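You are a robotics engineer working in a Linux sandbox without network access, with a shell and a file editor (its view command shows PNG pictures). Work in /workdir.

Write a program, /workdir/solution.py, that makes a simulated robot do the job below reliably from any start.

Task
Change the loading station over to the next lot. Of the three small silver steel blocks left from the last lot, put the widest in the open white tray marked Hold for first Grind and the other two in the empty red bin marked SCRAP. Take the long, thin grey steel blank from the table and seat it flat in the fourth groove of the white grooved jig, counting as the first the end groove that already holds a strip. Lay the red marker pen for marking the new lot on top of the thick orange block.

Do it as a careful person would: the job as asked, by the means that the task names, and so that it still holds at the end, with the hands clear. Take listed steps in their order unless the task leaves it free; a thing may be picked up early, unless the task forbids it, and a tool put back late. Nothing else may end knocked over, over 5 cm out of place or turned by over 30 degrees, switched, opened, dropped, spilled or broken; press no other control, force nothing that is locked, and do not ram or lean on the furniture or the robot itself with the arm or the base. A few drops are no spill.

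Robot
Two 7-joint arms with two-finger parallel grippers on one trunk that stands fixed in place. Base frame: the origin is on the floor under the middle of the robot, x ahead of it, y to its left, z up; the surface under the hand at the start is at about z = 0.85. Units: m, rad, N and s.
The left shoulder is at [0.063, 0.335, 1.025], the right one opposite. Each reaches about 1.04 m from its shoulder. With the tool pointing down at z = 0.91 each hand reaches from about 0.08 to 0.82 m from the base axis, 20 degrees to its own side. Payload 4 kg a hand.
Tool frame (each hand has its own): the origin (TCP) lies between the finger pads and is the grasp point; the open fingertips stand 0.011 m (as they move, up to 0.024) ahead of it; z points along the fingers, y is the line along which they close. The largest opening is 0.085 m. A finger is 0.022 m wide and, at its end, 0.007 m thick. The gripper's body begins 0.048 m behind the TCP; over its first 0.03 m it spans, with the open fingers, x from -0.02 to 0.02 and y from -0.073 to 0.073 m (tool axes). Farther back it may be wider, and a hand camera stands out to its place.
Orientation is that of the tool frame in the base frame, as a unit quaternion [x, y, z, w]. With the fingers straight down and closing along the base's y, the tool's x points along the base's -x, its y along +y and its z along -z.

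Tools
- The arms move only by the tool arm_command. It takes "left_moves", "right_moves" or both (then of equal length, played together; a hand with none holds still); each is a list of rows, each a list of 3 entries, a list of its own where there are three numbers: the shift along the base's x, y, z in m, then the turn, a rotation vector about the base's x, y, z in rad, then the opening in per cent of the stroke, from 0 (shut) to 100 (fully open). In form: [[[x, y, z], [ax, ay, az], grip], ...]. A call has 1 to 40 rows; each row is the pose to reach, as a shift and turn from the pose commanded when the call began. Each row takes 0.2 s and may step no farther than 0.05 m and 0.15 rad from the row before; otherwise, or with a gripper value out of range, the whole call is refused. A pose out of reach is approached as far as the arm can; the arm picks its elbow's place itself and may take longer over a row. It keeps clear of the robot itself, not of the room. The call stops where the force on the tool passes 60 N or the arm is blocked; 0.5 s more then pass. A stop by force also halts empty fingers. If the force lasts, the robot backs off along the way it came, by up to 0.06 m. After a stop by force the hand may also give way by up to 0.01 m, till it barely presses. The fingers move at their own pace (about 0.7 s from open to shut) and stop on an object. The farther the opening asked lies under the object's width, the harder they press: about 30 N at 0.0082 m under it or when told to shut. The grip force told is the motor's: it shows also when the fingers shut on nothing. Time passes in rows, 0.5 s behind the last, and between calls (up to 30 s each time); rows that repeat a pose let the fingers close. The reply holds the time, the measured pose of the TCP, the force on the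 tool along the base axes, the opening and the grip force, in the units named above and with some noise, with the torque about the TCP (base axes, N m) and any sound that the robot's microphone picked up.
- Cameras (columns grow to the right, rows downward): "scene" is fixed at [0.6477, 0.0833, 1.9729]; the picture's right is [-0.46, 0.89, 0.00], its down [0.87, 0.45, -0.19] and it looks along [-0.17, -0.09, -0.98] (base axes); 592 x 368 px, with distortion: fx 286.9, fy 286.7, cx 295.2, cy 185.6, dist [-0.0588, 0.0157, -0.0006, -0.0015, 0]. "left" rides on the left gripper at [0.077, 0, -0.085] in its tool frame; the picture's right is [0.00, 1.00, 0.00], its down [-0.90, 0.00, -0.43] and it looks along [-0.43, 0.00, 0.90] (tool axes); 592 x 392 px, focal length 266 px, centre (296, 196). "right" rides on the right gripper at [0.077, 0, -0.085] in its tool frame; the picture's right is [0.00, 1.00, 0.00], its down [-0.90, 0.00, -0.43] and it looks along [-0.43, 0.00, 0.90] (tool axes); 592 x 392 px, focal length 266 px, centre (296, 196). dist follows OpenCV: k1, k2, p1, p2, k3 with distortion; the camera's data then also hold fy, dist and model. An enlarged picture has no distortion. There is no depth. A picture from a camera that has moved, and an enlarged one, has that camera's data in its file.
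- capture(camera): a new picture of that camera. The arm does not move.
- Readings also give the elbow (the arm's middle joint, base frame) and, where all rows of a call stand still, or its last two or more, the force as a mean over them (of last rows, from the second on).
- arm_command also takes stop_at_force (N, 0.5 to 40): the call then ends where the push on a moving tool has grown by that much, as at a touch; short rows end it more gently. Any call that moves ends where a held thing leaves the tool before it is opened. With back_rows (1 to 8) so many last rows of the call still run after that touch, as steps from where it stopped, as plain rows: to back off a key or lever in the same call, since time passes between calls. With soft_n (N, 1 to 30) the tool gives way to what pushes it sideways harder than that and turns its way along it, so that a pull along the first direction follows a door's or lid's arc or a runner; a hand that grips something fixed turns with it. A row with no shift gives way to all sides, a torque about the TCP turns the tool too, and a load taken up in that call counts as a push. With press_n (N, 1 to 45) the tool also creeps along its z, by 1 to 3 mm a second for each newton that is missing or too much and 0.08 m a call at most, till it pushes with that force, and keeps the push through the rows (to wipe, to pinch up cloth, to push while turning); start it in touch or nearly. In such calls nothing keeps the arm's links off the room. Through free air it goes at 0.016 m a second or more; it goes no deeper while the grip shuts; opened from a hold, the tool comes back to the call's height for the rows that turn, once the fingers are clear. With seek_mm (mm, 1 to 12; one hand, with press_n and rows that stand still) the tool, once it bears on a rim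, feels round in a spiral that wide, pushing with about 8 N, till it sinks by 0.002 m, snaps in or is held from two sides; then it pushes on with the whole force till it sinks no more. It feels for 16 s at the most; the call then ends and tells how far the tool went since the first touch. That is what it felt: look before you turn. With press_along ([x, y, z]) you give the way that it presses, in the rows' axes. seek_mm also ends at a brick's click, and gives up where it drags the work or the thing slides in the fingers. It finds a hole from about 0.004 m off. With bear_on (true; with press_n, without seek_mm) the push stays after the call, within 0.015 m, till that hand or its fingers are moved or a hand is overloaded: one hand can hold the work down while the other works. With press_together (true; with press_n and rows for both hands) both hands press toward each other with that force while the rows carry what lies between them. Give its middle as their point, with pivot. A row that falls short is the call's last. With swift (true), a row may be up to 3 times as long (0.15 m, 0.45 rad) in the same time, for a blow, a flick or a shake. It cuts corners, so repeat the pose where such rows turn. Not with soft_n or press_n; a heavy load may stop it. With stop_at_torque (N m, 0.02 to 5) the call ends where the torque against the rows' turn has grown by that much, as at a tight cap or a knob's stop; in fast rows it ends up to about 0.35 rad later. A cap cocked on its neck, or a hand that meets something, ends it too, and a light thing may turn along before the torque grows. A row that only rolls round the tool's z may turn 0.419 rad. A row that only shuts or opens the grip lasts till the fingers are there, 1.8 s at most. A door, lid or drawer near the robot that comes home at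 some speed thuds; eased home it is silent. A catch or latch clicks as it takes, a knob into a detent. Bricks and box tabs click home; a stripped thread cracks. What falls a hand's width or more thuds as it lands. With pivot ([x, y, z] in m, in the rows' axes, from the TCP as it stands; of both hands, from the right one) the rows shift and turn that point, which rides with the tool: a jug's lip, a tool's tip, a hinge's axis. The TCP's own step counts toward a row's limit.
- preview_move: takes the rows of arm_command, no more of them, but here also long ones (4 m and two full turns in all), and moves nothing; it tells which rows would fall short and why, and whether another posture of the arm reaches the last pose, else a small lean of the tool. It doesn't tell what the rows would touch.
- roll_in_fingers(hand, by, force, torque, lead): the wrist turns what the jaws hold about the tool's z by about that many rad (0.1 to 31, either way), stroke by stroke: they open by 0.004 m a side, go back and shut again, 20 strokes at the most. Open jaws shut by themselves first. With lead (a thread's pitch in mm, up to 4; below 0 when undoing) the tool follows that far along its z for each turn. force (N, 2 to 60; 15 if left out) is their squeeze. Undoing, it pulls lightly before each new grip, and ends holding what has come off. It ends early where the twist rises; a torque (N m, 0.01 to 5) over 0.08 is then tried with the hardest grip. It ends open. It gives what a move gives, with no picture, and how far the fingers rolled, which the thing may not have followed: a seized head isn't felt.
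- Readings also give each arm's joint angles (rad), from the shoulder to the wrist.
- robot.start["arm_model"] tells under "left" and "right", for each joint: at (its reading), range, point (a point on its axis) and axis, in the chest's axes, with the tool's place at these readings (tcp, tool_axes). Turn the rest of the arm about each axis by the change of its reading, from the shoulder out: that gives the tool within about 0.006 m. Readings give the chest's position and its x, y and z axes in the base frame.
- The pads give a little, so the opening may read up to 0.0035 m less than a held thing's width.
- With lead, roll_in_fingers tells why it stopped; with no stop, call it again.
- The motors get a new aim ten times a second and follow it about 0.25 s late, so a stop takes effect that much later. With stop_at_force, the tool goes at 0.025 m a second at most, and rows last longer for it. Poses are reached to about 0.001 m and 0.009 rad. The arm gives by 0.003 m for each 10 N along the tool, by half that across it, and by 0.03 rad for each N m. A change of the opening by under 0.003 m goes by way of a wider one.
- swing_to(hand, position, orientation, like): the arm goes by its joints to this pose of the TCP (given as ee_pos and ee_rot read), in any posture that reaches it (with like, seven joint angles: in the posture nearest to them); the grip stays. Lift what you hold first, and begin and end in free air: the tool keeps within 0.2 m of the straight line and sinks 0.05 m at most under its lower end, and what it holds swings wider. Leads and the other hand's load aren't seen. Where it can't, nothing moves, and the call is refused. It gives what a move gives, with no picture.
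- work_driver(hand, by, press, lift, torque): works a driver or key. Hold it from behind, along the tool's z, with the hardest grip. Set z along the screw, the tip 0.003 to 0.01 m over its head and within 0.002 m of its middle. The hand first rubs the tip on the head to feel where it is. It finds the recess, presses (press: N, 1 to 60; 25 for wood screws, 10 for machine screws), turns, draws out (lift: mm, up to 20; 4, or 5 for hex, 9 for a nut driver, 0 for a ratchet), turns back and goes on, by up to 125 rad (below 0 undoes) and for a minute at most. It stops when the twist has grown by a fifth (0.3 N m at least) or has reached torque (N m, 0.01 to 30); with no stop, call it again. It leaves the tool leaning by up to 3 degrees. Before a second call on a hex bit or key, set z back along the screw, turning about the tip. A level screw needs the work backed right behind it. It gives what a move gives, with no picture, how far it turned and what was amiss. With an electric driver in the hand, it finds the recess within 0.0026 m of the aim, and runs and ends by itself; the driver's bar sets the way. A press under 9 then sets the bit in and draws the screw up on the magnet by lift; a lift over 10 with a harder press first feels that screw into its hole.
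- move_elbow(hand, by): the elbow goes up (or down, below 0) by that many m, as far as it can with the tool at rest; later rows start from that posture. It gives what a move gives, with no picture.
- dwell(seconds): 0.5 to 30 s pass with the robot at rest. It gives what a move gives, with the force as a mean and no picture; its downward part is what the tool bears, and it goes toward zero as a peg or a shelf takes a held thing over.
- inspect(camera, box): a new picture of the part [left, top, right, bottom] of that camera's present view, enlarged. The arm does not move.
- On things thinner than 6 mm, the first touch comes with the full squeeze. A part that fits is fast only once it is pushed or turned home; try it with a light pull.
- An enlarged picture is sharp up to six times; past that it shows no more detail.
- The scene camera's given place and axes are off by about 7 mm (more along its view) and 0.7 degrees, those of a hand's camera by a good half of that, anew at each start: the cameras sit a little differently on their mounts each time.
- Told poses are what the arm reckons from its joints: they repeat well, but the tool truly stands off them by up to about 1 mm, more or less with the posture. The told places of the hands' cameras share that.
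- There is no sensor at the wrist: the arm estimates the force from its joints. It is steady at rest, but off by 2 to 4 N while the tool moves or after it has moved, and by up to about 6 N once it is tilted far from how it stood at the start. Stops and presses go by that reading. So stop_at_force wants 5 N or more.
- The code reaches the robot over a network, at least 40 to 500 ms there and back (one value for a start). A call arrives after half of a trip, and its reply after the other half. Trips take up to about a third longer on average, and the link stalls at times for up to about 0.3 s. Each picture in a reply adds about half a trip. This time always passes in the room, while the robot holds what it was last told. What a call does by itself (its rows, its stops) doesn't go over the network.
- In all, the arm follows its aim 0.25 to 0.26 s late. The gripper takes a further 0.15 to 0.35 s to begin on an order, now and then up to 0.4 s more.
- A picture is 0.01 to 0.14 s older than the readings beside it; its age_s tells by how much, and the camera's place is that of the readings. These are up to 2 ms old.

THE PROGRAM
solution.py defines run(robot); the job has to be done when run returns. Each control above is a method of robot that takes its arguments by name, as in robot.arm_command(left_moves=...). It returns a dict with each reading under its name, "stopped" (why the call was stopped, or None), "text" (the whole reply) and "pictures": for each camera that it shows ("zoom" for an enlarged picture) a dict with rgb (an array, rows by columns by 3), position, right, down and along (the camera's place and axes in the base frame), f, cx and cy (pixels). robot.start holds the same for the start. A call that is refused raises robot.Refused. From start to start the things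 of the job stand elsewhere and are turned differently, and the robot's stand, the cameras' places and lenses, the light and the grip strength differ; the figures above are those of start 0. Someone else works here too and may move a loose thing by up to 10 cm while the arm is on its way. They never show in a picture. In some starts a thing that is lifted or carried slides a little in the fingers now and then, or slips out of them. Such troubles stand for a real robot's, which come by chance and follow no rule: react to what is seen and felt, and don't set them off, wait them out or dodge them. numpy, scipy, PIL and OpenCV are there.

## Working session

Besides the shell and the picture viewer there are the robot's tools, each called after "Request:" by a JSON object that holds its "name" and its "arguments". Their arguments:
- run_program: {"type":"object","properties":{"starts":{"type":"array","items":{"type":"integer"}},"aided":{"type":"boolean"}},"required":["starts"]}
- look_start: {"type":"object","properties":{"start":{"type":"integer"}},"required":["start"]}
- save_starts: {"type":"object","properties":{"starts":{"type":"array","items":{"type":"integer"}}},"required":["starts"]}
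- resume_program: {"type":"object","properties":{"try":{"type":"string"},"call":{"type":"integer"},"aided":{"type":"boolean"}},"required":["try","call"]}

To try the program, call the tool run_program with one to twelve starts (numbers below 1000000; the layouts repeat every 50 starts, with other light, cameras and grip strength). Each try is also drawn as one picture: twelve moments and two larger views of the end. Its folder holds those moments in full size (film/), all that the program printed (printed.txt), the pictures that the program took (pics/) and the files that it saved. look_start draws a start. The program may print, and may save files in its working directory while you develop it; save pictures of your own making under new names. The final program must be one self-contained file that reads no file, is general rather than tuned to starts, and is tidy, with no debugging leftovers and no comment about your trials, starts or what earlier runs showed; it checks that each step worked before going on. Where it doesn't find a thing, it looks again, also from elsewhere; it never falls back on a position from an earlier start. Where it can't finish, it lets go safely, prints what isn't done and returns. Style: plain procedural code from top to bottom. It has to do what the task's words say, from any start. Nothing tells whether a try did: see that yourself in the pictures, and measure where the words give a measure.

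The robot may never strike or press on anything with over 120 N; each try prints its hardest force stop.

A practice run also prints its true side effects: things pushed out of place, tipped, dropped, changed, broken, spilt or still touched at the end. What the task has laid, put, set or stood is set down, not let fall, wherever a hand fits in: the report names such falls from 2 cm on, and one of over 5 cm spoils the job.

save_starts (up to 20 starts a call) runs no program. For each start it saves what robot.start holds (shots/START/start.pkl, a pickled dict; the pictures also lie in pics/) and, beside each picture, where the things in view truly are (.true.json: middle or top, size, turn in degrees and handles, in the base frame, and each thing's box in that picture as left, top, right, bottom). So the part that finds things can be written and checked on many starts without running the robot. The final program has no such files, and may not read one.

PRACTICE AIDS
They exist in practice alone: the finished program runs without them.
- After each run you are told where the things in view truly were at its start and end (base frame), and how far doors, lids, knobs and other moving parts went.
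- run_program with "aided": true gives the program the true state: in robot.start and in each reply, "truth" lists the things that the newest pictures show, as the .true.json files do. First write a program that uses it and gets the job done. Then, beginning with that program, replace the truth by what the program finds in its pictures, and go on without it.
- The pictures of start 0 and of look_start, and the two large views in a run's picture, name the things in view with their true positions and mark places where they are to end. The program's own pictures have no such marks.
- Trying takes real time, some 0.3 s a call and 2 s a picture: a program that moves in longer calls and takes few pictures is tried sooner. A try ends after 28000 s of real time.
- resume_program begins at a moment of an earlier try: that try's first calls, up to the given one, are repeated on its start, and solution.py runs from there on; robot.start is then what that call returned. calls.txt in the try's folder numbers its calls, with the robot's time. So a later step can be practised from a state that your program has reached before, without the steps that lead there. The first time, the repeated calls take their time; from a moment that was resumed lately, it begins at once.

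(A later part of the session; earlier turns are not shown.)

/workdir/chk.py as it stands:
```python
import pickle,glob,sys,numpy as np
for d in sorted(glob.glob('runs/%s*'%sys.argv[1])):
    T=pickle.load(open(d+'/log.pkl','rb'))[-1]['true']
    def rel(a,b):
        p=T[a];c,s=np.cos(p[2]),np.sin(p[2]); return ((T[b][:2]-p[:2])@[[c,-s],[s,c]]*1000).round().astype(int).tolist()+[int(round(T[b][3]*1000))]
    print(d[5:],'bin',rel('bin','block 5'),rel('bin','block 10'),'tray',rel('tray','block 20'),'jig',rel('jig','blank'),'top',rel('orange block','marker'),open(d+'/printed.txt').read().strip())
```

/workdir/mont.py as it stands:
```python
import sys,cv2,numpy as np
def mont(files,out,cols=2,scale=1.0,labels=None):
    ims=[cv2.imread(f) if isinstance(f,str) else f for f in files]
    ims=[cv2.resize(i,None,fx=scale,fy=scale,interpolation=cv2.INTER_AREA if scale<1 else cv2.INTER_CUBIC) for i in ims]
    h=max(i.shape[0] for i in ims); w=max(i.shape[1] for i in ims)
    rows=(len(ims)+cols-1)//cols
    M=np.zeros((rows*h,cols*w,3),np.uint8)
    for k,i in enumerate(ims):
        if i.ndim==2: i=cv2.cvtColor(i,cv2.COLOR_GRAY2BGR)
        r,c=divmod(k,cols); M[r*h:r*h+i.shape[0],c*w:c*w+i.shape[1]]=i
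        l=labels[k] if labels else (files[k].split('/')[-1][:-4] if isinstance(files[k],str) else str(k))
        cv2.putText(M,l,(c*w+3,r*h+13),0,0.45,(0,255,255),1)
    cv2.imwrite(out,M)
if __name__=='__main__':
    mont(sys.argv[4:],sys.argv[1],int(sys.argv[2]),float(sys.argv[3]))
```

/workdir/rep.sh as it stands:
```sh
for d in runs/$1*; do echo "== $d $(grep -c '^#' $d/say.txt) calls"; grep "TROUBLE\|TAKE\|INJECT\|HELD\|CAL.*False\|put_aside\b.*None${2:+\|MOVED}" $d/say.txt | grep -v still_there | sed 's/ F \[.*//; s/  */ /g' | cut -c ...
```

```bash
cd /workdir; python chk.py 051; ./rep.sh 051 1 | grep -v "TAKE.*table\|HELD"
```

```text
051_start1012 bin [18, 1, 854] [57, 9, 854] tray [-2, -20, 854] jig [0, 0, 901] top [-1, 9, 894] 
051_start1013 bin [-3, -2, 854] [-42, -1, 854] tray [-40, 16, 854] jig [1, 0, 901] top [0, 7, 900] 
051_start1014 bin [0, -4, 854] [40, 6, 854] tray [-2, 1, 854] jig [1, -1, 901] top [2, 10, 900] 
051_start1015 bin [-41, -2, 854] [-1, -2, 854] tray [0, -21, 854] jig [1, 0, 901] top [2, 7, 900] 
051_start1016 bin [-41, 2, 854] [-1, 1, 854] tray [-39, -40, 854] jig [1, -1, 901] top [0, 10, 900] 
051_start1017 bin [0, -1, 854] [40, 1, 854] tray [5, 2, 854] jig [1, 0, 901] top [0, 10, 900] 
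051_start1018 bin [-43, -1, 854] [38, 10, 854] tray [0, 20, 854] jig [0, -1, 901] top [-2, 8, 900] 
051_start1019 bin [-41, -2, 854] [-1, -2, 854] tray [0, -7, 854] jig [1, 0, 901] top [0, 6, 900] 
051_start1020 bin [-40, -10, 854] [0, -9, 854] tray [0, 21, 854] jig [0, 0, 901] top [1, 7, 900] 
051_start1021 bin [-1, -14, 854] [-41, 6, 854] tray [1, 2, 854] jig [0, -1, 901] top [0, 7, 900] 
051_start1022 bin [-1, -2, 854] [-42, 1, 854] tray [5, -6, 854] jig [1, 0, 901] top [4, 6, 900] 
051_start1023 bin [-42, 2, 854] [-2, -1, 854] tray [-1, 1, 854] jig [1, 1, 901] top [-1, 10, 900] 
== runs/051_start1012 143 calls
 MOVED marker [0.319 0.21 0.227] [0.292 0.15 0.227]
 TROUBLE RuntimeError('it is not between the fingers')
== runs/051_start1013 148 calls
== runs/051_start1014 138 calls
== runs/051_start1015 168 calls
 RESULT put_aside None
 TROUBLE RuntimeError('the hand cannot get at its place')
 MOVED block 10 [ 0.296 -0.289 0.873] [ 0.28 -0.007 0. ]
== runs/051_start1016 133 calls
== runs/051_start1017 150 calls
== runs/051_start1018 139 calls
== runs/051_start1019 213 calls
 TROUBLE RuntimeError('it slipped out of the fingers')
 MOVED blank [ 0.276 0.049 -1.309] [ 0.343 -0.064 -0.419]
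 RESULT put_aside None
 TROUBLE RuntimeError('the hand cannot get at its place')
 MOVED blank [ 0.343 -0.064 -0.419] [ 3.320e-01 -1.000e-03 -1.571e+00]
 TROUBLE RuntimeError('it slipped out of the fingers')
 TAKE blank jig [ 0.41 -0.12 0.896] true [ 4.100e-01 -1.190e-01 -2.251e+00 9.060e-01 9.080e-01 1.800e+02]
== runs/051_start1020 143 calls
== runs/051_start1021 142 calls
== runs/051_start1022 182 calls
 TROUBLE RuntimeError('it slipped out of the fingers')
 MOVED block 20 [ 0.607 0.145 -2.845] [ 0.69 0.164 -2.81 ]
 TROUBLE RuntimeError('it slipped out of the fingers')
 TAKE blank jig [ 0.491 -0.23 2.889] true [ 0.49 -0.229 2.88 0.906 0.908 0. ]
== runs/051_start1023 136 calls
```

View /workdir/runs/051_start1012/film.png

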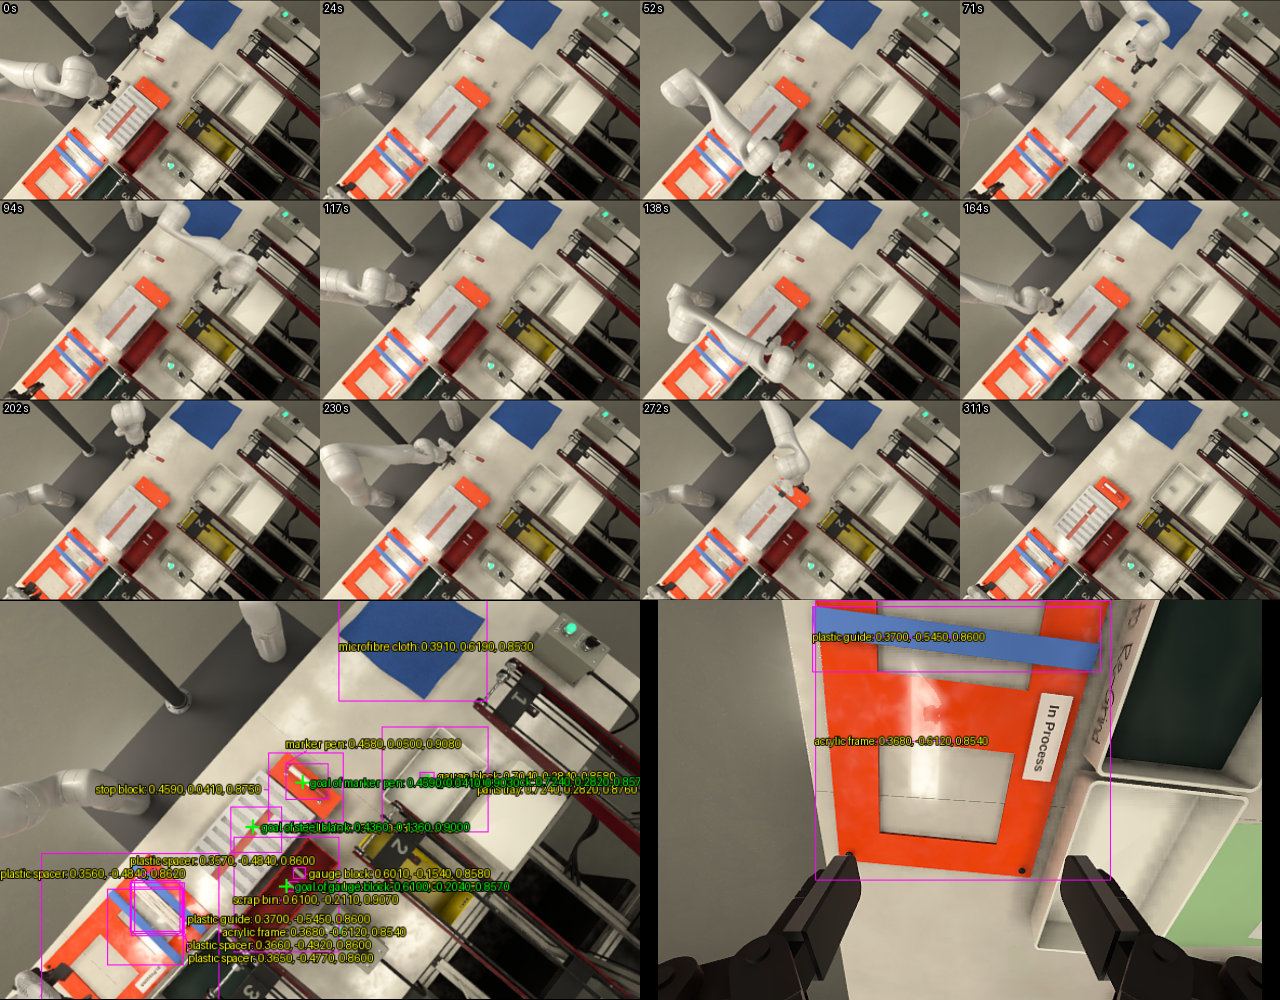

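Request:
{"name": "run_program", "arguments": {"starts": [1024,1025,1026,1027,1028,1029,1030,1031,1032,1033,1034,1035], "aided": true}}

```text
start 1024: the program ran to its end; ended at 333 s after 140 calls; force stops 0; side effects: none; picture: runs/052_start1024/film.png
truly, at the start (base frame, m): gauge block middle [0.298, -0.124, 0.854], turned 160.0 degrees; scrap bin middle [0.61, -0.211, 0.907], turned 0.0 degrees; gauge block middle [0.242, -0.248, 0.854], turned -120.0 degrees; gauge block middle [0.553, 0.207, 0.854], turned -172.0 degrees; parts tray middle [0.687, 0.249, 0.876], turned 94.0 degrees; steel blank middle [0.223, -0.059, 0.851], turned -100.0 degrees; fourth jig groove top [0.436, -0.136, 0.9], turned -90.0 degrees; marker pen middle [0.329, 0.164, 0.859], turned 134.0 degrees; stop block middle [0.459, 0.041, 0.875], turned -90.0 degrees; loading jig middle [0.436, -0.155, 0.878], turned -90.0 degrees; ground strip middle [0.436, -0.029, 0.902], turned 0.0 degrees; plastic guide middle [0.37, -0.443, 0.86], turned -91.0 degrees; line two start button middle [0.773, -0.182, 0.982], slid to -0.0 (shut 0.0, open 0.004); plastic spacer middle [0.358, -0.461, 0.86], turned -91.0 degrees; plastic spacer middle [0.368, -0.469, 0.862], turned -94.0 degrees; plastic spacer middle [0.36, -0.469, 0.86], turned -91.0 degrees
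truly, at the end (base frame, m): scrap bin middle [0.61, -0.211, 0.907], turned 0.0 degrees; gauge block middle [0.602, -0.193, 0.858], turned 0.0 degrees; gauge block middle [0.687, 0.25, 0.858], turned 4.0 degrees; parts tray middle [0.687, 0.249, 0.876], turned 94.0 degrees; steel blank middle [0.436, -0.136, 0.902], turned -180.0 degrees; fourth jig groove top [0.436, -0.136, 0.9], turned -90.0 degrees; marker pen middle [0.461, 0.052, 0.909], turned 179.0 degrees; stop block middle [0.459, 0.041, 0.875], turned -90.0 degrees; microfibre cloth middle [0.391, 0.619, 0.853], its own corners [[0.217, 0.78, 0.853], [0.232, 0.456, 0.854], [0.555, 0.465, 0.853], [0.54, 0.788, 0.855]], 100% lying open; acrylic frame middle [0.368, -0.612, 0.854], turned -92.0 degrees; plastic guide middle [0.37, -0.545, 0.86], turned -92.0 degrees; plastic spacer middle [0.366, -0.492, 0.86], turned -91.0 degrees; plastic spacer middle [0.356, -0.484, 0.862], turned -94.0 degrees; plastic spacer middle [0.357, -0.484, 0.86], turned -91.0 degrees; plastic spacer middle [0.365, -0.477, 0.86], turned -91.0 degrees; plastic spacer middle [0.368, -0.469, 0.862], turned -94.0 degrees
truly, parts that move: line two start button slides from 0 (shut) to 4 (open) mm: -0 at the start, -0 to -0 on the way, -0 at the end; line two direction switch turns from -45 (shut) to 45 (open) degrees: 0 at the start, 0 to 0 on the way, 0 at the end

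start 1025: the program ran to its end; ended at 344 s after 137 calls; force stops 0; side effects: none; picture: runs/052_start1025/film.png
truly, at the start (base frame, m): gauge block middle [0.382, -0.178, 0.854], turned 10.0 degrees; scrap bin middle [0.748, -0.253, 0.908], turned 166.0 degrees; gauge block middle [0.397, -0.358, 0.854], turned -87.0 degrees; gauge block middle [0.587, 0.163, 0.854], turned 20.0 degrees; parts tray middle [0.765, 0.189, 0.876], turned 4.0 degrees; steel blank middle [0.326, -0.001, 0.851], turned -76.0 degrees; fourth jig groove top [0.536, -0.186, 0.9], turned -90.0 degrees; marker pen middle [0.425, 0.123, 0.859], turned 112.0 degrees; stop block middle [0.559, -0.009, 0.875], turned -90.0 degrees; ground strip middle [0.536, -0.08, 0.902], turned 0.0 degrees; loading jig middle [0.536, -0.206, 0.878], turned -90.0 degrees
truly, at the end (base frame, m): gauge block middle [0.747, -0.294, 0.859], turned -14.0 degrees; scrap bin middle [0.748, -0.253, 0.908], turned 166.0 degrees; gauge block middle [0.739, -0.252, 0.859], turned 76.0 degrees; gauge block middle [0.724, 0.187, 0.858], turned 4.0 degrees; parts tray middle [0.765, 0.189, 0.876], turned 4.0 degrees; steel blank middle [0.536, -0.187, 0.902], turned 0.0 degrees; fourth jig groove top [0.536, -0.186, 0.9], turned -90.0 degrees; marker pen middle [0.557, 0.0, 0.909], turned 180.0 degrees; stop block middle [0.559, -0.009, 0.875], turned -90.0 degrees; acrylic frame middle [0.468, -0.662, 0.854], turned -92.0 degrees; plastic guide middle [0.47, -0.595, 0.86], turned -92.0 degrees; plastic spacer middle [0.456, -0.534, 0.862], turned -95.0 degrees; plastic spacer middle [0.466, -0.542, 0.86], turned -91.0 degrees; plastic spacer middle [0.457, -0.534, 0.86], turned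 -91.0 degrees; microfibre cloth middle [0.491, 0.569, 0.853], its own corners [[0.317, 0.73, 0.853], [0.332, 0.406, 0.854], [0.655, 0.415, 0.853], [0.64, 0.738, 0.855]], 100% lying open; plastic spacer middle [0.465, -0.527, 0.86], turned -91.0 degrees
truly, parts that move: line two start button slides from 0 (shut) to 4 (open) mm: -0 at the start, -0 to -0 on the way, -0 at the end; line two direction switch turns from -45 (shut) to 45 (open) degrees: 0 at the start, 0 to 0 on the way, 0 at the end

start 1026: the program ran to its end; ended at 321 s after 144 calls; force stops 0; side effects: none; picture: runs/052_start1026/film.png
truly, at the start (base frame, m): gauge block middle [0.312, -0.212, 0.854], turned 121.0 degrees; scrap bin middle [0.66, -0.261, 0.907], turned 0.0 degrees; gauge block middle [0.269, -0.275, 0.854], turned -179.0 degrees; gauge block middle [0.605, 0.173, 0.854], turned -20.0 degrees; parts tray middle [0.774, 0.232, 0.876], turned -90.0 degrees; steel blank middle [0.306, -0.087, 0.851], turned -105.0 degrees; fourth jig groove top [0.486, -0.186, 0.9], turned -90.0 degrees; marker pen middle [0.432, 0.149, 0.859], turned 35.0 degrees; stop block middle [0.509, -0.009, 0.875], turned -90.0 degrees; loading jig middle [0.486, -0.206, 0.878], turned -90.0 degrees; ground strip middle [0.486, -0.08, 0.902], turned 0.0 degrees; plastic guide middle [0.42, -0.493, 0.86], turned -91.0 degrees; plastic spacer middle [0.407, -0.511, 0.86], turned -91.0 degrees; plastic spacer middle [0.418, -0.519, 0.862], turned -95.0 degrees; plastic spacer middle [0.41, -0.519, 0.86], turned -91.0 degrees; plastic spacer middle [0.415, -0.527, 0.86], turned -91.0 degrees
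truly, at the end (base frame, m): gauge block middle [0.662, -0.262, 0.858], turned 0.0 degrees; scrap bin middle [0.66, -0.261, 0.907], turned 0.0 degrees; gauge block middle [0.66, -0.302, 0.858], turned 0.0 degrees; gauge block middle [0.754, 0.274, 0.858], turned 0.0 degrees; parts tray middle [0.774, 0.232, 0.876], turned -90.0 degrees; steel blank middle [0.487, -0.186, 0.902], turned 180.0 degrees; fourth jig groove top [0.486, -0.186, 0.9], turned -90.0 degrees; marker pen middle [0.508, -0.003, 0.909], turned 0.0 degrees; stop block middle [0.509, -0.009, 0.875], turned -90.0 degrees; acrylic frame middle [0.418, -0.662, 0.854], turned -92.0 degrees; plastic guide middle [0.42, -0.595, 0.86], turned -92.0 degrees; plastic spacer middle [0.416, -0.542, 0.86], turned -91.0 degrees; plastic spacer middle [0.406, -0.534, 0.862], turned -95.0 degrees; microfibre cloth middle [0.441, 0.569, 0.853], its own corners [[0.267, 0.73, 0.853], [0.282, 0.406, 0.854], [0.605, 0.415, 0.853], [0.59, 0.738, 0.855]], 100% lying open; plastic spacer middle [0.407, -0.534, 0.86], turned -91.0 degrees; plastic spacer middle [0.415, -0.527, 0.86], turned -91.0 degrees
truly, parts that move: line two start button slides from 0 (shut) to 4 (open) mm: -0 at the start, -0 to -0 on the way, -0 at the end; line two direction switch turns from -45 (shut) to 45 (open) degrees: 0 at the start, 0 to 0 on the way, 0 at the end

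start 1027: the program ran to its end; ended at 328 s after 136 calls; force stops 0; side effects: none; picture: runs/052_start1027/film.png
truly, at the start (base frame, m): gauge block middle [0.361, -0.264, 0.854], turned 24.0 degrees; scrap bin middle [0.71, -0.311, 0.907], turned 0.0 degrees; gauge block middle [0.375, -0.347, 0.854], turned 137.0 degrees; gauge block middle [0.645, 0.144, 0.854], turned 173.0 degrees; parts tray middle [0.824, 0.182, 0.876], turned -90.0 degrees; steel blank middle [0.497, 0.154, 0.851], turned -45.0 degrees; fourth jig groove top [0.536, -0.236, 0.9], turned -90.0 degrees; marker pen middle [0.341, 0.086, 0.859], turned 116.0 degrees; stop block middle [0.592, 0.026, 0.875], turned -91.0 degrees; ground strip middle [0.536, -0.13, 0.902], turned 0.0 degrees; loading jig middle [0.536, -0.256, 0.878], turned -90.0 degrees
truly, at the end (base frame, m): scrap bin middle [0.71, -0.311, 0.907], turned 0.0 degrees; gauge block middle [0.709, -0.353, 0.858], turned 180.0 degrees; gauge block middle [0.824, 0.184, 0.858], turned -179.0 degrees; parts tray middle [0.824, 0.182, 0.876], turned -90.0 degrees; steel blank middle [0.536, -0.237, 0.902], turned -180.0 degrees; fourth jig groove top [0.536, -0.236, 0.9], turned -90.0 degrees; marker pen middle [0.594, 0.035, 0.909], turned 179.0 degrees; stop block middle [0.592, 0.026, 0.875], turned -91.0 degrees; plastic guide middle [0.47, -0.645, 0.86], turned -92.0 degrees; plastic spacer middle [0.456, -0.584, 0.862], turned -95.0 degrees; plastic spacer middle [0.457, -0.584, 0.86], turned -91.0 degrees; plastic spacer middle [0.466, -0.592, 0.86], turned -91.0 degrees; plastic spacer middle [0.465, -0.577, 0.86], turned -91.0 degrees; plastic spacer middle [0.46, -0.569, 0.86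], turned -91.0 degrees; plastic spacer middle [0.468, -0.569, 0.862], turned -95.0 degrees; acrylic frame middle [0.468, -0.712, 0.854], turned -92.0 degrees
truly, parts that move: line two start button slides from 0 (shut) to 4 (open) mm: -0 at the start, -0 to -0 on the way, -0 at the end; line two direction switch turns from -45 (shut) to 45 (open) degrees: 0 at the start, 0 to 0 on the way, 0 at the end

start 1028: the program ran to its end; ended at 347 s after 147 calls; force stops 0; side effects: none; picture: runs/052_start1028/film.png
truly, at the start (base frame, m): gauge block middle [0.235, -0.176, 0.854], turned 48.0 degrees; scrap bin middle [0.652, -0.301, 0.908], turned 169.0 degrees; gauge block middle [0.246, -0.333, 0.854], turned -87.0 degrees; gauge block middle [0.481, 0.145, 0.854], turned 97.0 degrees; parts tray middle [0.669, 0.169, 0.876], turned 153.0 degrees; steel blank middle [0.324, 0.018, 0.851], turned -173.0 degrees; fourth jig groove top [0.436, -0.236, 0.9], turned -90.0 degrees; marker pen middle [0.265, 0.113, 0.859], turned -54.0 degrees; stop block middle [0.459, -0.059, 0.875], turned -90.0 degrees; ground strip middle [0.436, -0.129, 0.902], turned 0.0 degrees; loading jig middle [0.436, -0.255, 0.878], turned -90.0 degrees; line two start button middle [0.773, -0.282, 0.982], slid to -0.0 (shut 0.0, open 0.004); plastic guide middle [0.37, -0.543, 0.86], turned -91.0 degrees
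truly, at the end (base frame, m): scrap bin middle [0.652, -0.301, 0.908], turned 169.0 degrees; gauge block middle [0.641, -0.297, 0.859], turned 79.0 degrees; gauge block middle [0.667, 0.162, 0.858], turned -27.0 degrees; parts tray middle [0.669, 0.169, 0.876], turned 153.0 degrees; steel blank middle [0.437, -0.235, 0.902], turned 179.0 degrees; fourth jig groove top [0.436, -0.236, 0.9], turned -90.0 degrees; marker pen middle [0.459, -0.051, 0.909], turned 1.0 degrees; stop block middle [0.459, -0.059, 0.875], turned -90.0 degrees; plastic guide middle [0.37, -0.645, 0.86], turned -92.0 degrees; plastic spacer middle [0.366, -0.592, 0.86], turned -91.0 degrees; plastic spacer middle [0.356, -0.584, 0.862], turned -94.0 degrees; plastic spacer middle [0.357, -0.584, 0.86], turned -91.0 degrees; plastic spacer middle [0.365, -0.577, 0.86], turned -91.0 degrees; acrylic frame middle [0.368, -0.712, 0.854], turned -92.0 degrees; plastic spacer middle [0.368, -0.569, 0.862], turned -94.0 degrees; plastic spacer middle [0.36, -0.569, 0.86], turned -91.0 degrees
truly, parts that move: line two start button slides from 0 (shut) to 4 (open) mm: -0 at the start, -0 to -0 on the way, -0 at the end; line two direction switch turns from -45 (shut) to 45 (open) degrees: 0 at the start, 0 to 0 on the way, 0 at the end

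start 1029: the program ran to its end; ended at 311 s after 135 calls; force stops 0; side effects: none; picture: runs/052_start1029/film.png
truly, at the start (base frame, m): gauge block middle [0.28, -0.188, 0.854], turned -174.0 degrees; scrap bin middle [0.66, -0.311, 0.907], turned 0.0 degrees; gauge block middle [0.277, -0.316, 0.854], turned -127.0 degrees; gauge block middle [0.529, 0.166, 0.854], turned 59.0 degrees; parts tray middle [0.734, 0.184, 0.876], turned 13.0 degrees; steel blank middle [0.302, -0.04, 0.851], turned -131.0 degrees; fourth jig groove top [0.486, -0.236, 0.9], turned -90.0 degrees; marker pen middle [0.42, 0.114, 0.859], turned 58.0 degrees; stop block middle [0.509, -0.059, 0.875], turned -90.0 degrees; ground strip middle [0.486, -0.13, 0.902], turned 0.0 degrees; loading jig middle [0.486, -0.256, 0.878], turned -90.0 degrees
truly, at the end (base frame, m): scrap bin middle [0.66, -0.311, 0.907], turned 0.0 degrees; gauge block middle [0.66, -0.352, 0.858], turned 179.0 degrees; gauge block middle [0.695, 0.174, 0.858], turned 103.0 degrees; parts tray middle [0.734, 0.184, 0.876], turned 13.0 degrees; steel blank middle [0.487, -0.235, 0.902], turned 180.0 degrees; fourth jig groove top [0.486, -0.236, 0.9], turned -90.0 degrees; marker pen middle [0.513, -0.051, 0.909], turned -1.0 degrees; stop block middle [0.509, -0.059, 0.875], turned -90.0 degrees; plastic guide middle [0.42, -0.645, 0.86], turned -92.0 degrees; plastic spacer middle [0.406, -0.584, 0.862], turned -95.0 degrees; plastic spacer middle [0.416, -0.592, 0.86], turned -91.0 degrees; plastic spacer middle [0.407, -0.584, 0.86], turned -91.0 degrees; plastic spacer middle [0.415, -0.577, 0.86], turned -91.0 degrees; acrylic frame middle [0.418, -0.712, 0.854],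 turned -92.0 degrees; plastic spacer middle [0.418, -0.569, 0.862], turned -95.0 degrees; plastic spacer middle [0.41, -0.569, 0.86], turned -91.0 degrees
truly, parts that move: line two start button slides from 0 (shut) to 4 (open) mm: -0 at the start, -0 to -0 on the way, -0 at the end; line two direction switch turns from -45 (shut) to 45 (open) degrees: 0 at the start, 0 to 0 on the way, 0 at the end; line one start button slides from 0 (shut) to 4 (open) mm: -0 at the start, -0 to -0 on the way, -0 at the end

start 1030: the program ran to its end; ended at 339 s after 144 calls; force stops 0; side effects: none; picture: runs/052_start1030/film.png
truly, at the start (base frame, m): gauge block middle [0.299, -0.156, 0.854], turned 28.0 degrees; scrap bin middle [0.668, -0.263, 0.909], turned 1.0 degrees; gauge block middle [0.259, -0.22, 0.854], turned 52.0 degrees; gauge block middle [0.508, 0.17, 0.854], turned -69.0 degrees; parts tray middle [0.724, 0.232, 0.876], turned -90.0 degrees; steel blank middle [0.254, -0.049, 0.851], turned 120.0 degrees; fourth jig groove top [0.436, -0.186, 0.9], turned -90.0 degrees; marker pen middle [0.247, 0.129, 0.859], turned -42.0 degrees; stop block middle [0.466, 0.04, 0.875], turned 97.0 degrees; loading jig middle [0.436, -0.206, 0.878], turned -90.0 degrees; ground strip middle [0.436, -0.08, 0.902], turned 0.0 degrees; plastic guide middle [0.37, -0.493, 0.86], turned -91.0 degrees; plastic spacer middle [0.357, -0.511, 0.86], turned -91.0 degrees; plastic spacer middle [0.368, -0.519, 0.862], turned -95.0 degrees; plastic spacer middle [0.36, -0.519, 0.86], turned -91.0 degrees; plastic spacer middle [0.365, -0.527, 0.86], turned -91.0 degrees
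truly, at the end (base frame, m): gauge block middle [0.67, -0.262, 0.86], turned 168.0 degrees; scrap bin middle [0.668, -0.263, 0.909], turned 1.0 degrees; gauge block middle [0.667, -0.304, 0.86], turned 1.0 degrees; gauge block middle [0.702, 0.232, 0.858], turned 0.0 degrees; parts tray middle [0.724, 0.232, 0.876], turned -90.0 degrees; steel blank middle [0.438, -0.187, 0.902], turned 180.0 degrees; fourth jig groove top [0.436, -0.186, 0.9], turned -90.0 degrees; marker pen middle [0.468, 0.031, 0.909], turned 7.0 degrees; stop block middle [0.466, 0.04, 0.875], turned 97.0 degrees; acrylic frame middle [0.368, -0.662, 0.854], turned -92.0 degrees; plastic guide middle [0.37, -0.595, 0.86], turned -92.0 degrees; microfibre cloth middle [0.391, 0.569, 0.853], its own corners [[0.217, 0.73, 0.853], [0.232, 0.406, 0.854], [0.555, 0.415, 0.853], [0.54, 0.738, 0.855]], 100% lying open; plastic spacer middle [0.366, -0.542, 0.86], turned -91.0 degrees; plastic spacer middle [0.356, -0.534, 0.862], turned -95.0 degrees; plastic spacer middle [0.357, -0.534, 0.86], turned -91.0 degrees; plastic spacer middle [0.365, -0.527, 0.86], turned -91.0 degrees
truly, parts that move: line two start button slides from 0 (shut) to 4 (open) mm: -0 at the start, -0 to -0 on the way, -0 at the end; line two direction switch turns from -45 (shut) to 45 (open) degrees: 0 at the start, 0 to 0 on the way, 0 at the end

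start 1031: the program ran to its end; ended at 399 s after 151 calls; force stops 0; side effects: none; picture: runs/052_start1031/film.png
truly, at the start (base frame, m): gauge block middle [0.284, -0.179, 0.854], turned -78.0 degrees; scrap bin middle [0.61, -0.261, 0.907], turned 0.0 degrees; gauge block middle [0.275, -0.345, 0.854], turned -159.0 degrees; gauge block middle [0.524, 0.153, 0.854], turned 157.0 degrees; parts tray middle [0.747, 0.26, 0.876], turned 91.0 degrees; steel blank middle [0.209, -0.037, 0.851], turned 92.0 degrees; fourth jig groove top [0.436, -0.186, 0.9], turned -90.0 degrees; marker pen middle [0.34, 0.122, 0.859], turned -180.0 degrees; stop block middle [0.429, 0.039, 0.875], turned -88.0 degrees; ground strip middle [0.436, -0.079, 0.902], turned 0.0 degrees; loading jig middle [0.436, -0.205, 0.878], turned -90.0 degrees
truly, at the end (base frame, m): gauge block middle [0.609, -0.301, 0.858], turned 180.0 degrees; scrap bin middle [0.61, -0.261, 0.907], turned 0.0 degrees; gauge block middle [0.605, -0.2, 0.858], turned 0.0 degrees; gauge block middle [0.707, 0.259, 0.858], turned -179.0 degrees; parts tray middle [0.747, 0.26, 0.876], turned 91.0 degrees; steel blank middle [0.436, -0.185, 0.902], turned 180.0 degrees; fourth jig groove top [0.436, -0.186, 0.9], turned -90.0 degrees; marker pen middle [0.424, 0.05, 0.909], turned -178.0 degrees; stop block middle [0.429, 0.039, 0.875], turned -88.0 degrees; acrylic frame middle [0.368, -0.662, 0.854], turned -92.0 degrees; plastic guide middle [0.37, -0.595, 0.86], turned -92.0 degrees; microfibre cloth middle [0.391, 0.569, 0.853], its own corners [[0.217, 0.73, 0.853], [0.232, 0.406, 0.854], [0.555, 0.415, 0.853], [0.54, 0.738, 0.855]], 100% lying open; plastic spacer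 middle [0.366, -0.542, 0.86], turned -91.0 degrees; plastic spacer middle [0.356, -0.534, 0.862], turned -94.0 degrees; plastic spacer middle [0.357, -0.534, 0.86], turned -91.0 degrees; plastic spacer middle [0.365, -0.527, 0.86], turned -91.0 degrees
truly, parts that move: line two start button slides from 0 (shut) to 4 (open) mm: -0 at the start, -0 to -0 on the way, -0 at the end

start 1032: the program ran to its end; ended at 424 s after 156 calls; force stops 0; side effects: none; picture: runs/052_start1032/film.png
truly, at the start (base frame, m): gauge block middle [0.283, -0.207, 0.854], turned 178.0 degrees; scrap bin middle [0.61, -0.311, 0.907], turned 0.0 degrees; gauge block middle [0.233, -0.303, 0.854], turned -133.0 degrees; gauge block middle [0.541, 0.157, 0.854], turned 117.0 degrees; parts tray middle [0.724, 0.182, 0.876], turned -90.0 degrees; steel blank middle [0.246, -0.067, 0.851], turned 100.0 degrees; fourth jig groove top [0.436, -0.236, 0.9], turned -90.0 degrees; marker pen middle [0.246, 0.104, 0.859], turned 49.0 degrees; stop block middle [0.481, 0.029, 0.875], turned -86.0 degrees; loading jig middle [0.436, -0.256, 0.878], turned -90.0 degrees; ground strip middle [0.436, -0.13, 0.902], turned 0.0 degrees; plastic guide middle [0.37, -0.543, 0.86], turned -91.0 degrees; line two start button middle [0.773, -0.282, 0.982], slid to -0.0 (shut 0.0, open 0.004); plastic spacer middle [0.357, -0.561, 0.86], turned -91.0 degrees; plastic spacer middle [0.368, -0.569, 0.862], turned -95.0 degrees; plastic spacer middle [0.36, -0.569, 0.86], turned -91.0 degrees
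truly, at the end (base frame, m): gauge block middle [0.611, -0.313, 0.858], turned 0.0 degrees; scrap bin middle [0.61, -0.311, 0.907], turned 0.0 degrees; gauge block middle [0.603, -0.353, 0.858], turned 180.0 degrees; gauge block middle [0.693, 0.183, 0.858], turned -180.0 degrees; parts tray middle [0.724, 0.182, 0.876], turned -90.0 degrees; steel blank middle [0.438, -0.236, 0.902], turned -1.0 degrees; fourth jig groove top [0.436, -0.236, 0.9], turned -90.0 degrees; marker pen middle [0.479, 0.035, 0.909], turned 5.0 degrees; stop block middle [0.481, 0.029, 0.875], turned -86.0 degrees; plastic guide middle [0.37, -0.645, 0.86], turned -92.0 degrees; plastic spacer middle [0.366, -0.592, 0.86], turned -91.0 degrees; plastic spacer middle [0.356, -0.584, 0.862], turned -95.0 degrees; plastic spacer middle [0.357, -0.584, 0.86], turned -91.0 degrees; plastic spacer middle [0.365, -0.577, 0.86], turned -91.0 degrees; acrylic frame middle [0.368, -0.712, 0.854], turned -92.0 degrees; plastic spacer middle [0.368, -0.569, 0.862], turned -95.0 degrees
truly, parts that move: line two start button slides from 0 (shut) to 4 (open) mm: -0 at the start, -0 to -0 on the way, -0 at the end; line two direction switch turns from -45 (shut) to 45 (open) degrees: 0 at the start, 0 to 0 on the way, 0 at the end

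start 1033: the program ran to its end; ended at 331 s after 133 calls; force stops 0; side effects: none; picture: runs/052_start1033/film.png
truly, at the start (base frame, m): gauge block middle [0.307, -0.212, 0.854], turned 130.0 degrees; scrap bin middle [0.66, -0.261, 0.907], turned 0.0 degrees; gauge block middle [0.262, -0.33, 0.854], turned 87.0 degrees; gauge block middle [0.557, 0.17, 0.854], turned 59.0 degrees; parts tray middle [0.753, 0.241, 0.876], turned -95.0 degrees; steel blank middle [0.367, 0.113, 0.851], turned 96.0 degrees; fourth jig groove top [0.486, -0.186, 0.9], turned -90.0 degrees; marker pen middle [0.287, 0.12, 0.859], turned 107.0 degrees; stop block middle [0.509, -0.009, 0.875], turned -90.0 degrees; loading jig middle [0.486, -0.205, 0.878], turned -90.0 degrees; ground strip middle [0.486, -0.079, 0.902], turned 0.0 degrees; plastic guide middle [0.42, -0.493, 0.86], turned -91.0 degrees; plastic spacer middle [0.408, -0.511, 0.86], turned -91.0 degrees; plastic spacer middle [0.418, -0.519, 0.862], turned -94.0 degrees; plastic spacer middle [0.41, -0.519, 0.86], turned -91.0 degrees; plastic spacer middle [0.415, -0.527, 0.86], turned -91.0 degrees
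truly, at the end (base frame, m): gauge block middle [0.659, -0.262, 0.858], turned 0.0 degrees; scrap bin middle [0.66, -0.261, 0.907], turned 0.0 degrees; gauge block middle [0.653, -0.302, 0.858], turned 0.0 degrees; gauge block middle [0.735, 0.243, 0.858], turned 175.0 degrees; parts tray middle [0.753, 0.241, 0.876], turned -95.0 degrees; steel blank middle [0.487, -0.186, 0.902], turned 180.0 degrees; fourth jig groove top [0.486, -0.186, 0.9], turned -90.0 degrees; marker pen middle [0.509, 0.001, 0.909], turned -179.0 degrees; stop block middle [0.509, -0.009, 0.875], turned -90.0 degrees; acrylic frame middle [0.418, -0.662, 0.854], turned -92.0 degrees; plastic guide middle [0.42, -0.595, 0.86], turned -92.0 degrees; plastic spacer middle [0.416, -0.542, 0.86], turned -91.0 degrees; plastic spacer middle [0.406, -0.534, 0.862], turned -94.0 degrees; microfibre cloth middle [0.441, 0.569, 0.853], its own corners [[0.267, 0.73, 0.853], [0.282, 0.406, 0.854], [0.605, 0.415, 0.853], [0.59, 0.738, 0.855]], 100% lying open; plastic spacer middle [0.407, -0.534, 0.86], turned -91.0 degrees; plastic spacer middle [0.415, -0.527, 0.86], turned -91.0 degrees
truly, parts that move: line two start button slides from 0 (shut) to 4 (open) mm: -0 at the start, -0 to -0 on the way, -0 at the end; line two direction switch turns from -45 (shut) to 45 (open) degrees: 0 at the start, 0 to 0 on the way, 0 at the end

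start 1034: the program ran to its end; ended at 220 s after 59 calls; force stops 0; side effects: none; picture: runs/052_start1034/film.png
truly, at the start (base frame, m): gauge block middle [0.343, -0.144, 0.854], turned 139.0 degrees; scrap bin middle [0.66, -0.211, 0.907], turned 0.0 degrees; gauge block middle [0.268, -0.204, 0.854], turned -32.0 degrees; gauge block middle [0.581, 0.262, 0.854], turned 44.0 degrees; parts tray middle [0.766, 0.293, 0.876], turned 97.0 degrees; steel blank middle [0.293, 0.02, 0.851], turned -79.0 degrees; fourth jig groove top [0.486, -0.136, 0.9], turned -90.0 degrees; marker pen middle [0.48, 0.208, 0.859], turned -155.0 degrees; stop block middle [0.509, 0.041, 0.875], turned -90.0 degrees; loading jig middle [0.486, -0.156, 0.878], turned -90.0 degrees; ground strip middle [0.486, -0.03, 0.902], turned 0.0 degrees; plastic guide middle [0.42, -0.443, 0.86], turned -91.0 degrees; plastic spacer middle [0.407, -0.461, 0.86], turned -91.0 degrees
truly, at the end (base frame, m): gauge block middle [0.343, -0.144, 0.854], turned 139.0 degrees; scrap bin middle [0.66, -0.211, 0.907], turned 0.0 degrees; gauge block middle [0.268, -0.204, 0.854], turned -32.0 degrees; gauge block middle [0.581, 0.262, 0.854], turned 44.0 degrees; parts tray middle [0.766, 0.293, 0.876], turned 97.0 degrees; steel blank middle [0.293, 0.02, 0.851], turned -79.0 degrees; fourth jig groove top [0.486, -0.136, 0.9], turned -90.0 degrees; marker pen middle [0.48, 0.208, 0.859], turned -155.0 degrees; stop block middle [0.509, 0.041, 0.875], turned -90.0 degrees; loading jig middle [0.486, -0.156, 0.878], turned -90.0 degrees; ground strip middle [0.486, -0.03, 0.902], turned 0.0 degrees; acrylic frame middle [0.418, -0.612, 0.854], turned -92.0 degrees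; plastic guide middle [0.42, -0.545, 0.86], turned -92.0 degrees; plastic spacer middle [0.416, -0.492, 0.86], turned -91.0 degrees; plastic spacer middle [0.406, -0.484, 0.862], turned -95.0 degrees; plastic spacer middle [0.407, -0.484, 0.86], turned -91.0 degrees
Not done: put the widest block in the tray (found no jig).
Not done: put the second block in the bin (found no jig).
Not done: put the third block in the bin (found no jig).
Not done: seat the blank in the fourth groove (found no jig).
Not done: lay the marker on the orange block (found no jig).

start 1035: the program ran to its end; ended at 327 s after 135 calls; force stops 0; side effects: none; picture: runs/052_start1035/film.png
truly, at the start (base frame, m): gauge block middle [0.41, -0.2, 0.854], turned 55.0 degrees; scrap bin middle [0.71, -0.261, 0.907], turned 0.0 degrees; gauge block middle [0.391, -0.333, 0.854], turned 121.0 degrees; gauge block middle [0.609, 0.161, 0.854], turned 32.0 degrees; parts tray middle [0.788, 0.224, 0.876], turned -121.0 degrees; steel blank middle [0.314, -0.022, 0.851], turned 98.0 degrees; fourth jig groove top [0.536, -0.186, 0.9], turned -90.0 degrees; marker pen middle [0.531, 0.145, 0.859], turned 67.0 degrees; stop block middle [0.559, -0.009, 0.875], turned -90.0 degrees; ground strip middle [0.536, -0.08, 0.902], turned 0.0 degrees; loading jig middle [0.536, -0.206, 0.878], turned -90.0 degrees
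truly, at the end (base frame, m): scrap bin middle [0.71, -0.261, 0.907], turned 0.0 degrees; gauge block middle [0.705, -0.302, 0.858], turned 0.0 degrees; gauge block middle [0.787, 0.225, 0.858], turned -31.0 degrees; parts tray middle [0.788, 0.224, 0.876], turned -121.0 degrees; steel blank middle [0.536, -0.186, 0.902], turned 180.0 degrees; fourth jig groove top [0.536, -0.186, 0.9], turned -90.0 degrees; marker pen middle [0.557, -0.003, 0.909], turned 0.0 degrees; stop block middle [0.559, -0.009, 0.875], turned -90.0 degrees; acrylic frame middle [0.468, -0.662, 0.854], turned -92.0 degrees; plastic guide middle [0.47, -0.595, 0.86], turned -92.0 degrees; plastic spacer middle [0.456, -0.534, 0.862], turned -95.0 degrees; plastic spacer middle [0.466, -0.542, 0.86], turned -91.0 degrees; plastic spacer middle [0.457, -0.534, 0.86], turned -91.0 degrees; microfibre cloth middle [0.491, 0.569, 0.853], its own corners [[0.317, 0.73, 0.853], [0.332, 0.406, 0.854], [0.655, 0.415, 0.853], [0.64, 0.738, 0.855]], 100% lying open; plastic spacer middle [0.465, -0.527, 0.86], turned -91.0 degrees; plastic spacer middle [0.46, -0.519, 0.86], turned -91.0 degrees
truly, parts that move: line two start button slides from 0 (shut) to 4 (open) mm: -0 at the start, -0 to -0 on the way, -0 at the end; line two direction switch turns from -45 (shut) to 45 (open) degrees: 0 at the start, 0 to 0 on the way, 0 at the end
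```

```bash
cd /workdir; python chk.py 052; ./rep.sh 052 1 | grep -v "TAKE.*table\|HELD"; grep -v '^#' runs/052_start1034/say.txt | cut -c1-200 | head -40; ls runs/052_start1034/pics | head -40; cat shows.py
```

```text
052_start1024 bin [59, 8, 854] [18, 8, 854] tray [1, 0, 854] jig [0, 0, 901] top [2, 11, 900] 
052_start1025 bin [40, 9, 854] [1, -9, 854] tray [-41, 1, 854] jig [0, -1, 901] top [-2, 9, 900] 
052_start1026 bin [-1, -2, 854] [-41, 0, 854] tray [-42, -20, 854] jig [1, 0, 901] top [-1, 6, 900] 
052_start1027 bin [-2, 0, 854] [-42, 1, 854] tray [-2, 0, 854] jig [0, -1, 901] top [2, 9, 900] 
052_start1028 bin [-42, -11, 854] [-2, -12, 854] tray [-1, 7, 854] jig [1, 1, 901] top [0, 8, 900] 
052_start1029 bin [-1, 2, 854] [-41, 0, 854] tray [-40, -1, 854] jig [1, 1, 901] top [4, 8, 900] 
052_start1030 bin [1, -2, 855] [-41, 2, 855] tray [0, -22, 854] jig [2, -1, 901] top [-1, 9, 900] 
052_start1031 bin [-40, 1, 854] [61, 5, 854] tray [0, 40, 854] jig [0, 1, 901] top [-5, 11, 900] 
052_start1032 bin [-2, -1, 854] [-42, 7, 854] tray [-1, -31, 854] jig [2, 0, 901] top [-2, 6, 900] 
052_start1033 bin [-1, 1, 854] [-41, 7, 854] tray [0, -18, 854] jig [1, 0, 901] top [0, 10, 900] 
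052_start1034 bin [67, 317, 850] [7, 392, 850] tray [-8, 187, 850] jig [-193, 156, 850] top [-29, 167, 850] Not done: put the widest block in the tray (found no jig).
Not done: put the second block in the bin (found no jig).
Not done: put the third block in the bin (found no jig).
Not done: seat the blank in the fourth groove (found no jig).
Not done: lay the marker on the orange block (found no jig).
052_start1035 bin [-2, -11, 854] [-41, 5, 854] tray [0, -1, 854] jig [0, 0, 901] top [-2, 6, 900] 
== runs/052_start1024 139 calls
== runs/052_start1025 136 calls
== runs/052_start1026 143 calls
== runs/052_start1027 135 calls
== runs/052_start1028 146 calls
== runs/052_start1029 134 calls
== runs/052_start1030 143 calls
== runs/052_start1031 150 calls
== runs/052_start1032 155 calls
 TROUBLE RuntimeError('it slipped out of the fingers')
 TAKE blank jig [ 0.377 -0.212 2.958] true [ 0.378 -0.212 2.95 0.906 0.908 0. ]
== runs/052_start1033 132 calls
== runs/052_start1034 59 calls
 CAL left False [0. 0. 0. 0. 0. 0.] err 2.2,1.6mm 0.1deg
 CAL left False [0. 0. 0. 0. 0. 0.] err 2.2,1.6mm 0.1deg
 CAL left False [0. 0. 0. 0. 0. 0.] err 2.6,0.0mm 0.2deg
 CAL left False [0. 0. 0. 0. 0. 0.] err 2.6,0.0mm 0.2deg
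 CAL left False [0. 0. 0. 0. 0. 0.] err 2.0,0.4mm 0.1deg
 CAL left False [0. 0. 0. 0. 0. 0.] err 2.0,0.4mm 0.1deg
 CAL left False [0. 0. 0. 0. 0. 0.] err 3.3,0.1mm 0.1deg
 CAL left False [0. 0. 0. 0. 0. 0.] err 3.3,0.1mm 0.1deg
 CAL left False [0. 0. 0. 0. 0. 0.] err 3.1,-0.4mm 0.2deg
 CAL left False [0. 0. 0. 0. 0. 0.] err 3.1,-0.4mm 0.2deg
 TROUBLE LookupError('found no jig')
== runs/052_start1035 134 calls
   CAL left False [0. 0. 0. 0. 0. 0.] err 2.2,1.6mm 0.1deg
   CAL left False [0. 0. 0. 0. 0. 0.] err 2.2,1.6mm 0.1deg
   CAL left False [0. 0. 0. 0. 0. 0.] err 2.6,0.0mm 0.2deg
   CAL left False [0. 0. 0. 0. 0. 0.] err 2.6,0.0mm 0.2deg
   CAL left False [0. 0. 0. 0. 0. 0.] err 2.0,0.4mm 0.1deg
   CAL left False [0. 0. 0. 0. 0. 0.] err 2.0,0.4mm 0.1deg
   CAL left False [0. 0. 0. 0. 0. 0.] err 3.3,0.1mm 0.1deg
   CAL left False [0. 0. 0. 0. 0. 0.] err 3.3,0.1mm 0.1deg
   CAL left False [0. 0. 0. 0. 0. 0.] err 3.1,-0.4mm 0.2deg
   CAL left False [0. 0. 0. 0. 0. 0.] err 3.1,-0.4mm 0.2deg
   TROUBLE LookupError('found no jig')
000_left.json
000_left.png
000_right.json
000_right.png
000_scene.json
000_scene.png
001_right.json
001_right.png
005_left.json
005_left.png
008_left.json
008_left.png
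011_left.json
011_left.png
014_left.json
014_left.png
015_left.json
015_left.png
019_right.json
019_right.png
024_left.json
024_left.png
027_left.json
027_left.png
030_left.json
030_left.png
033_left.json
033_left.png
037_right.json
037_right.png
042_left.json
042_left.png
045_left.json
045_left.png
048_left.json
048_left.png
051_left.json
051_left.png
055_right.json
055_right.png
import sys,pickle,glob
from mont import mont
ims=[];labs=[];C={}
for a in sys.argv[2:]:
    r,ii=a.split(':')
    L=pickle.load(open(glob.glob('runs/'+r+'*/log.pkl')[0],'rb'))
    for i in ii.split(','):
        l=L[int(i)]; ims.append(l['pic']['rgb'][...,::-1].copy()); labs.append(f"{r[4:]} {i} {l['name'][:22]}")
mont(ims,'pics/a.png',3,float(sys.argv[1]),labs)
```

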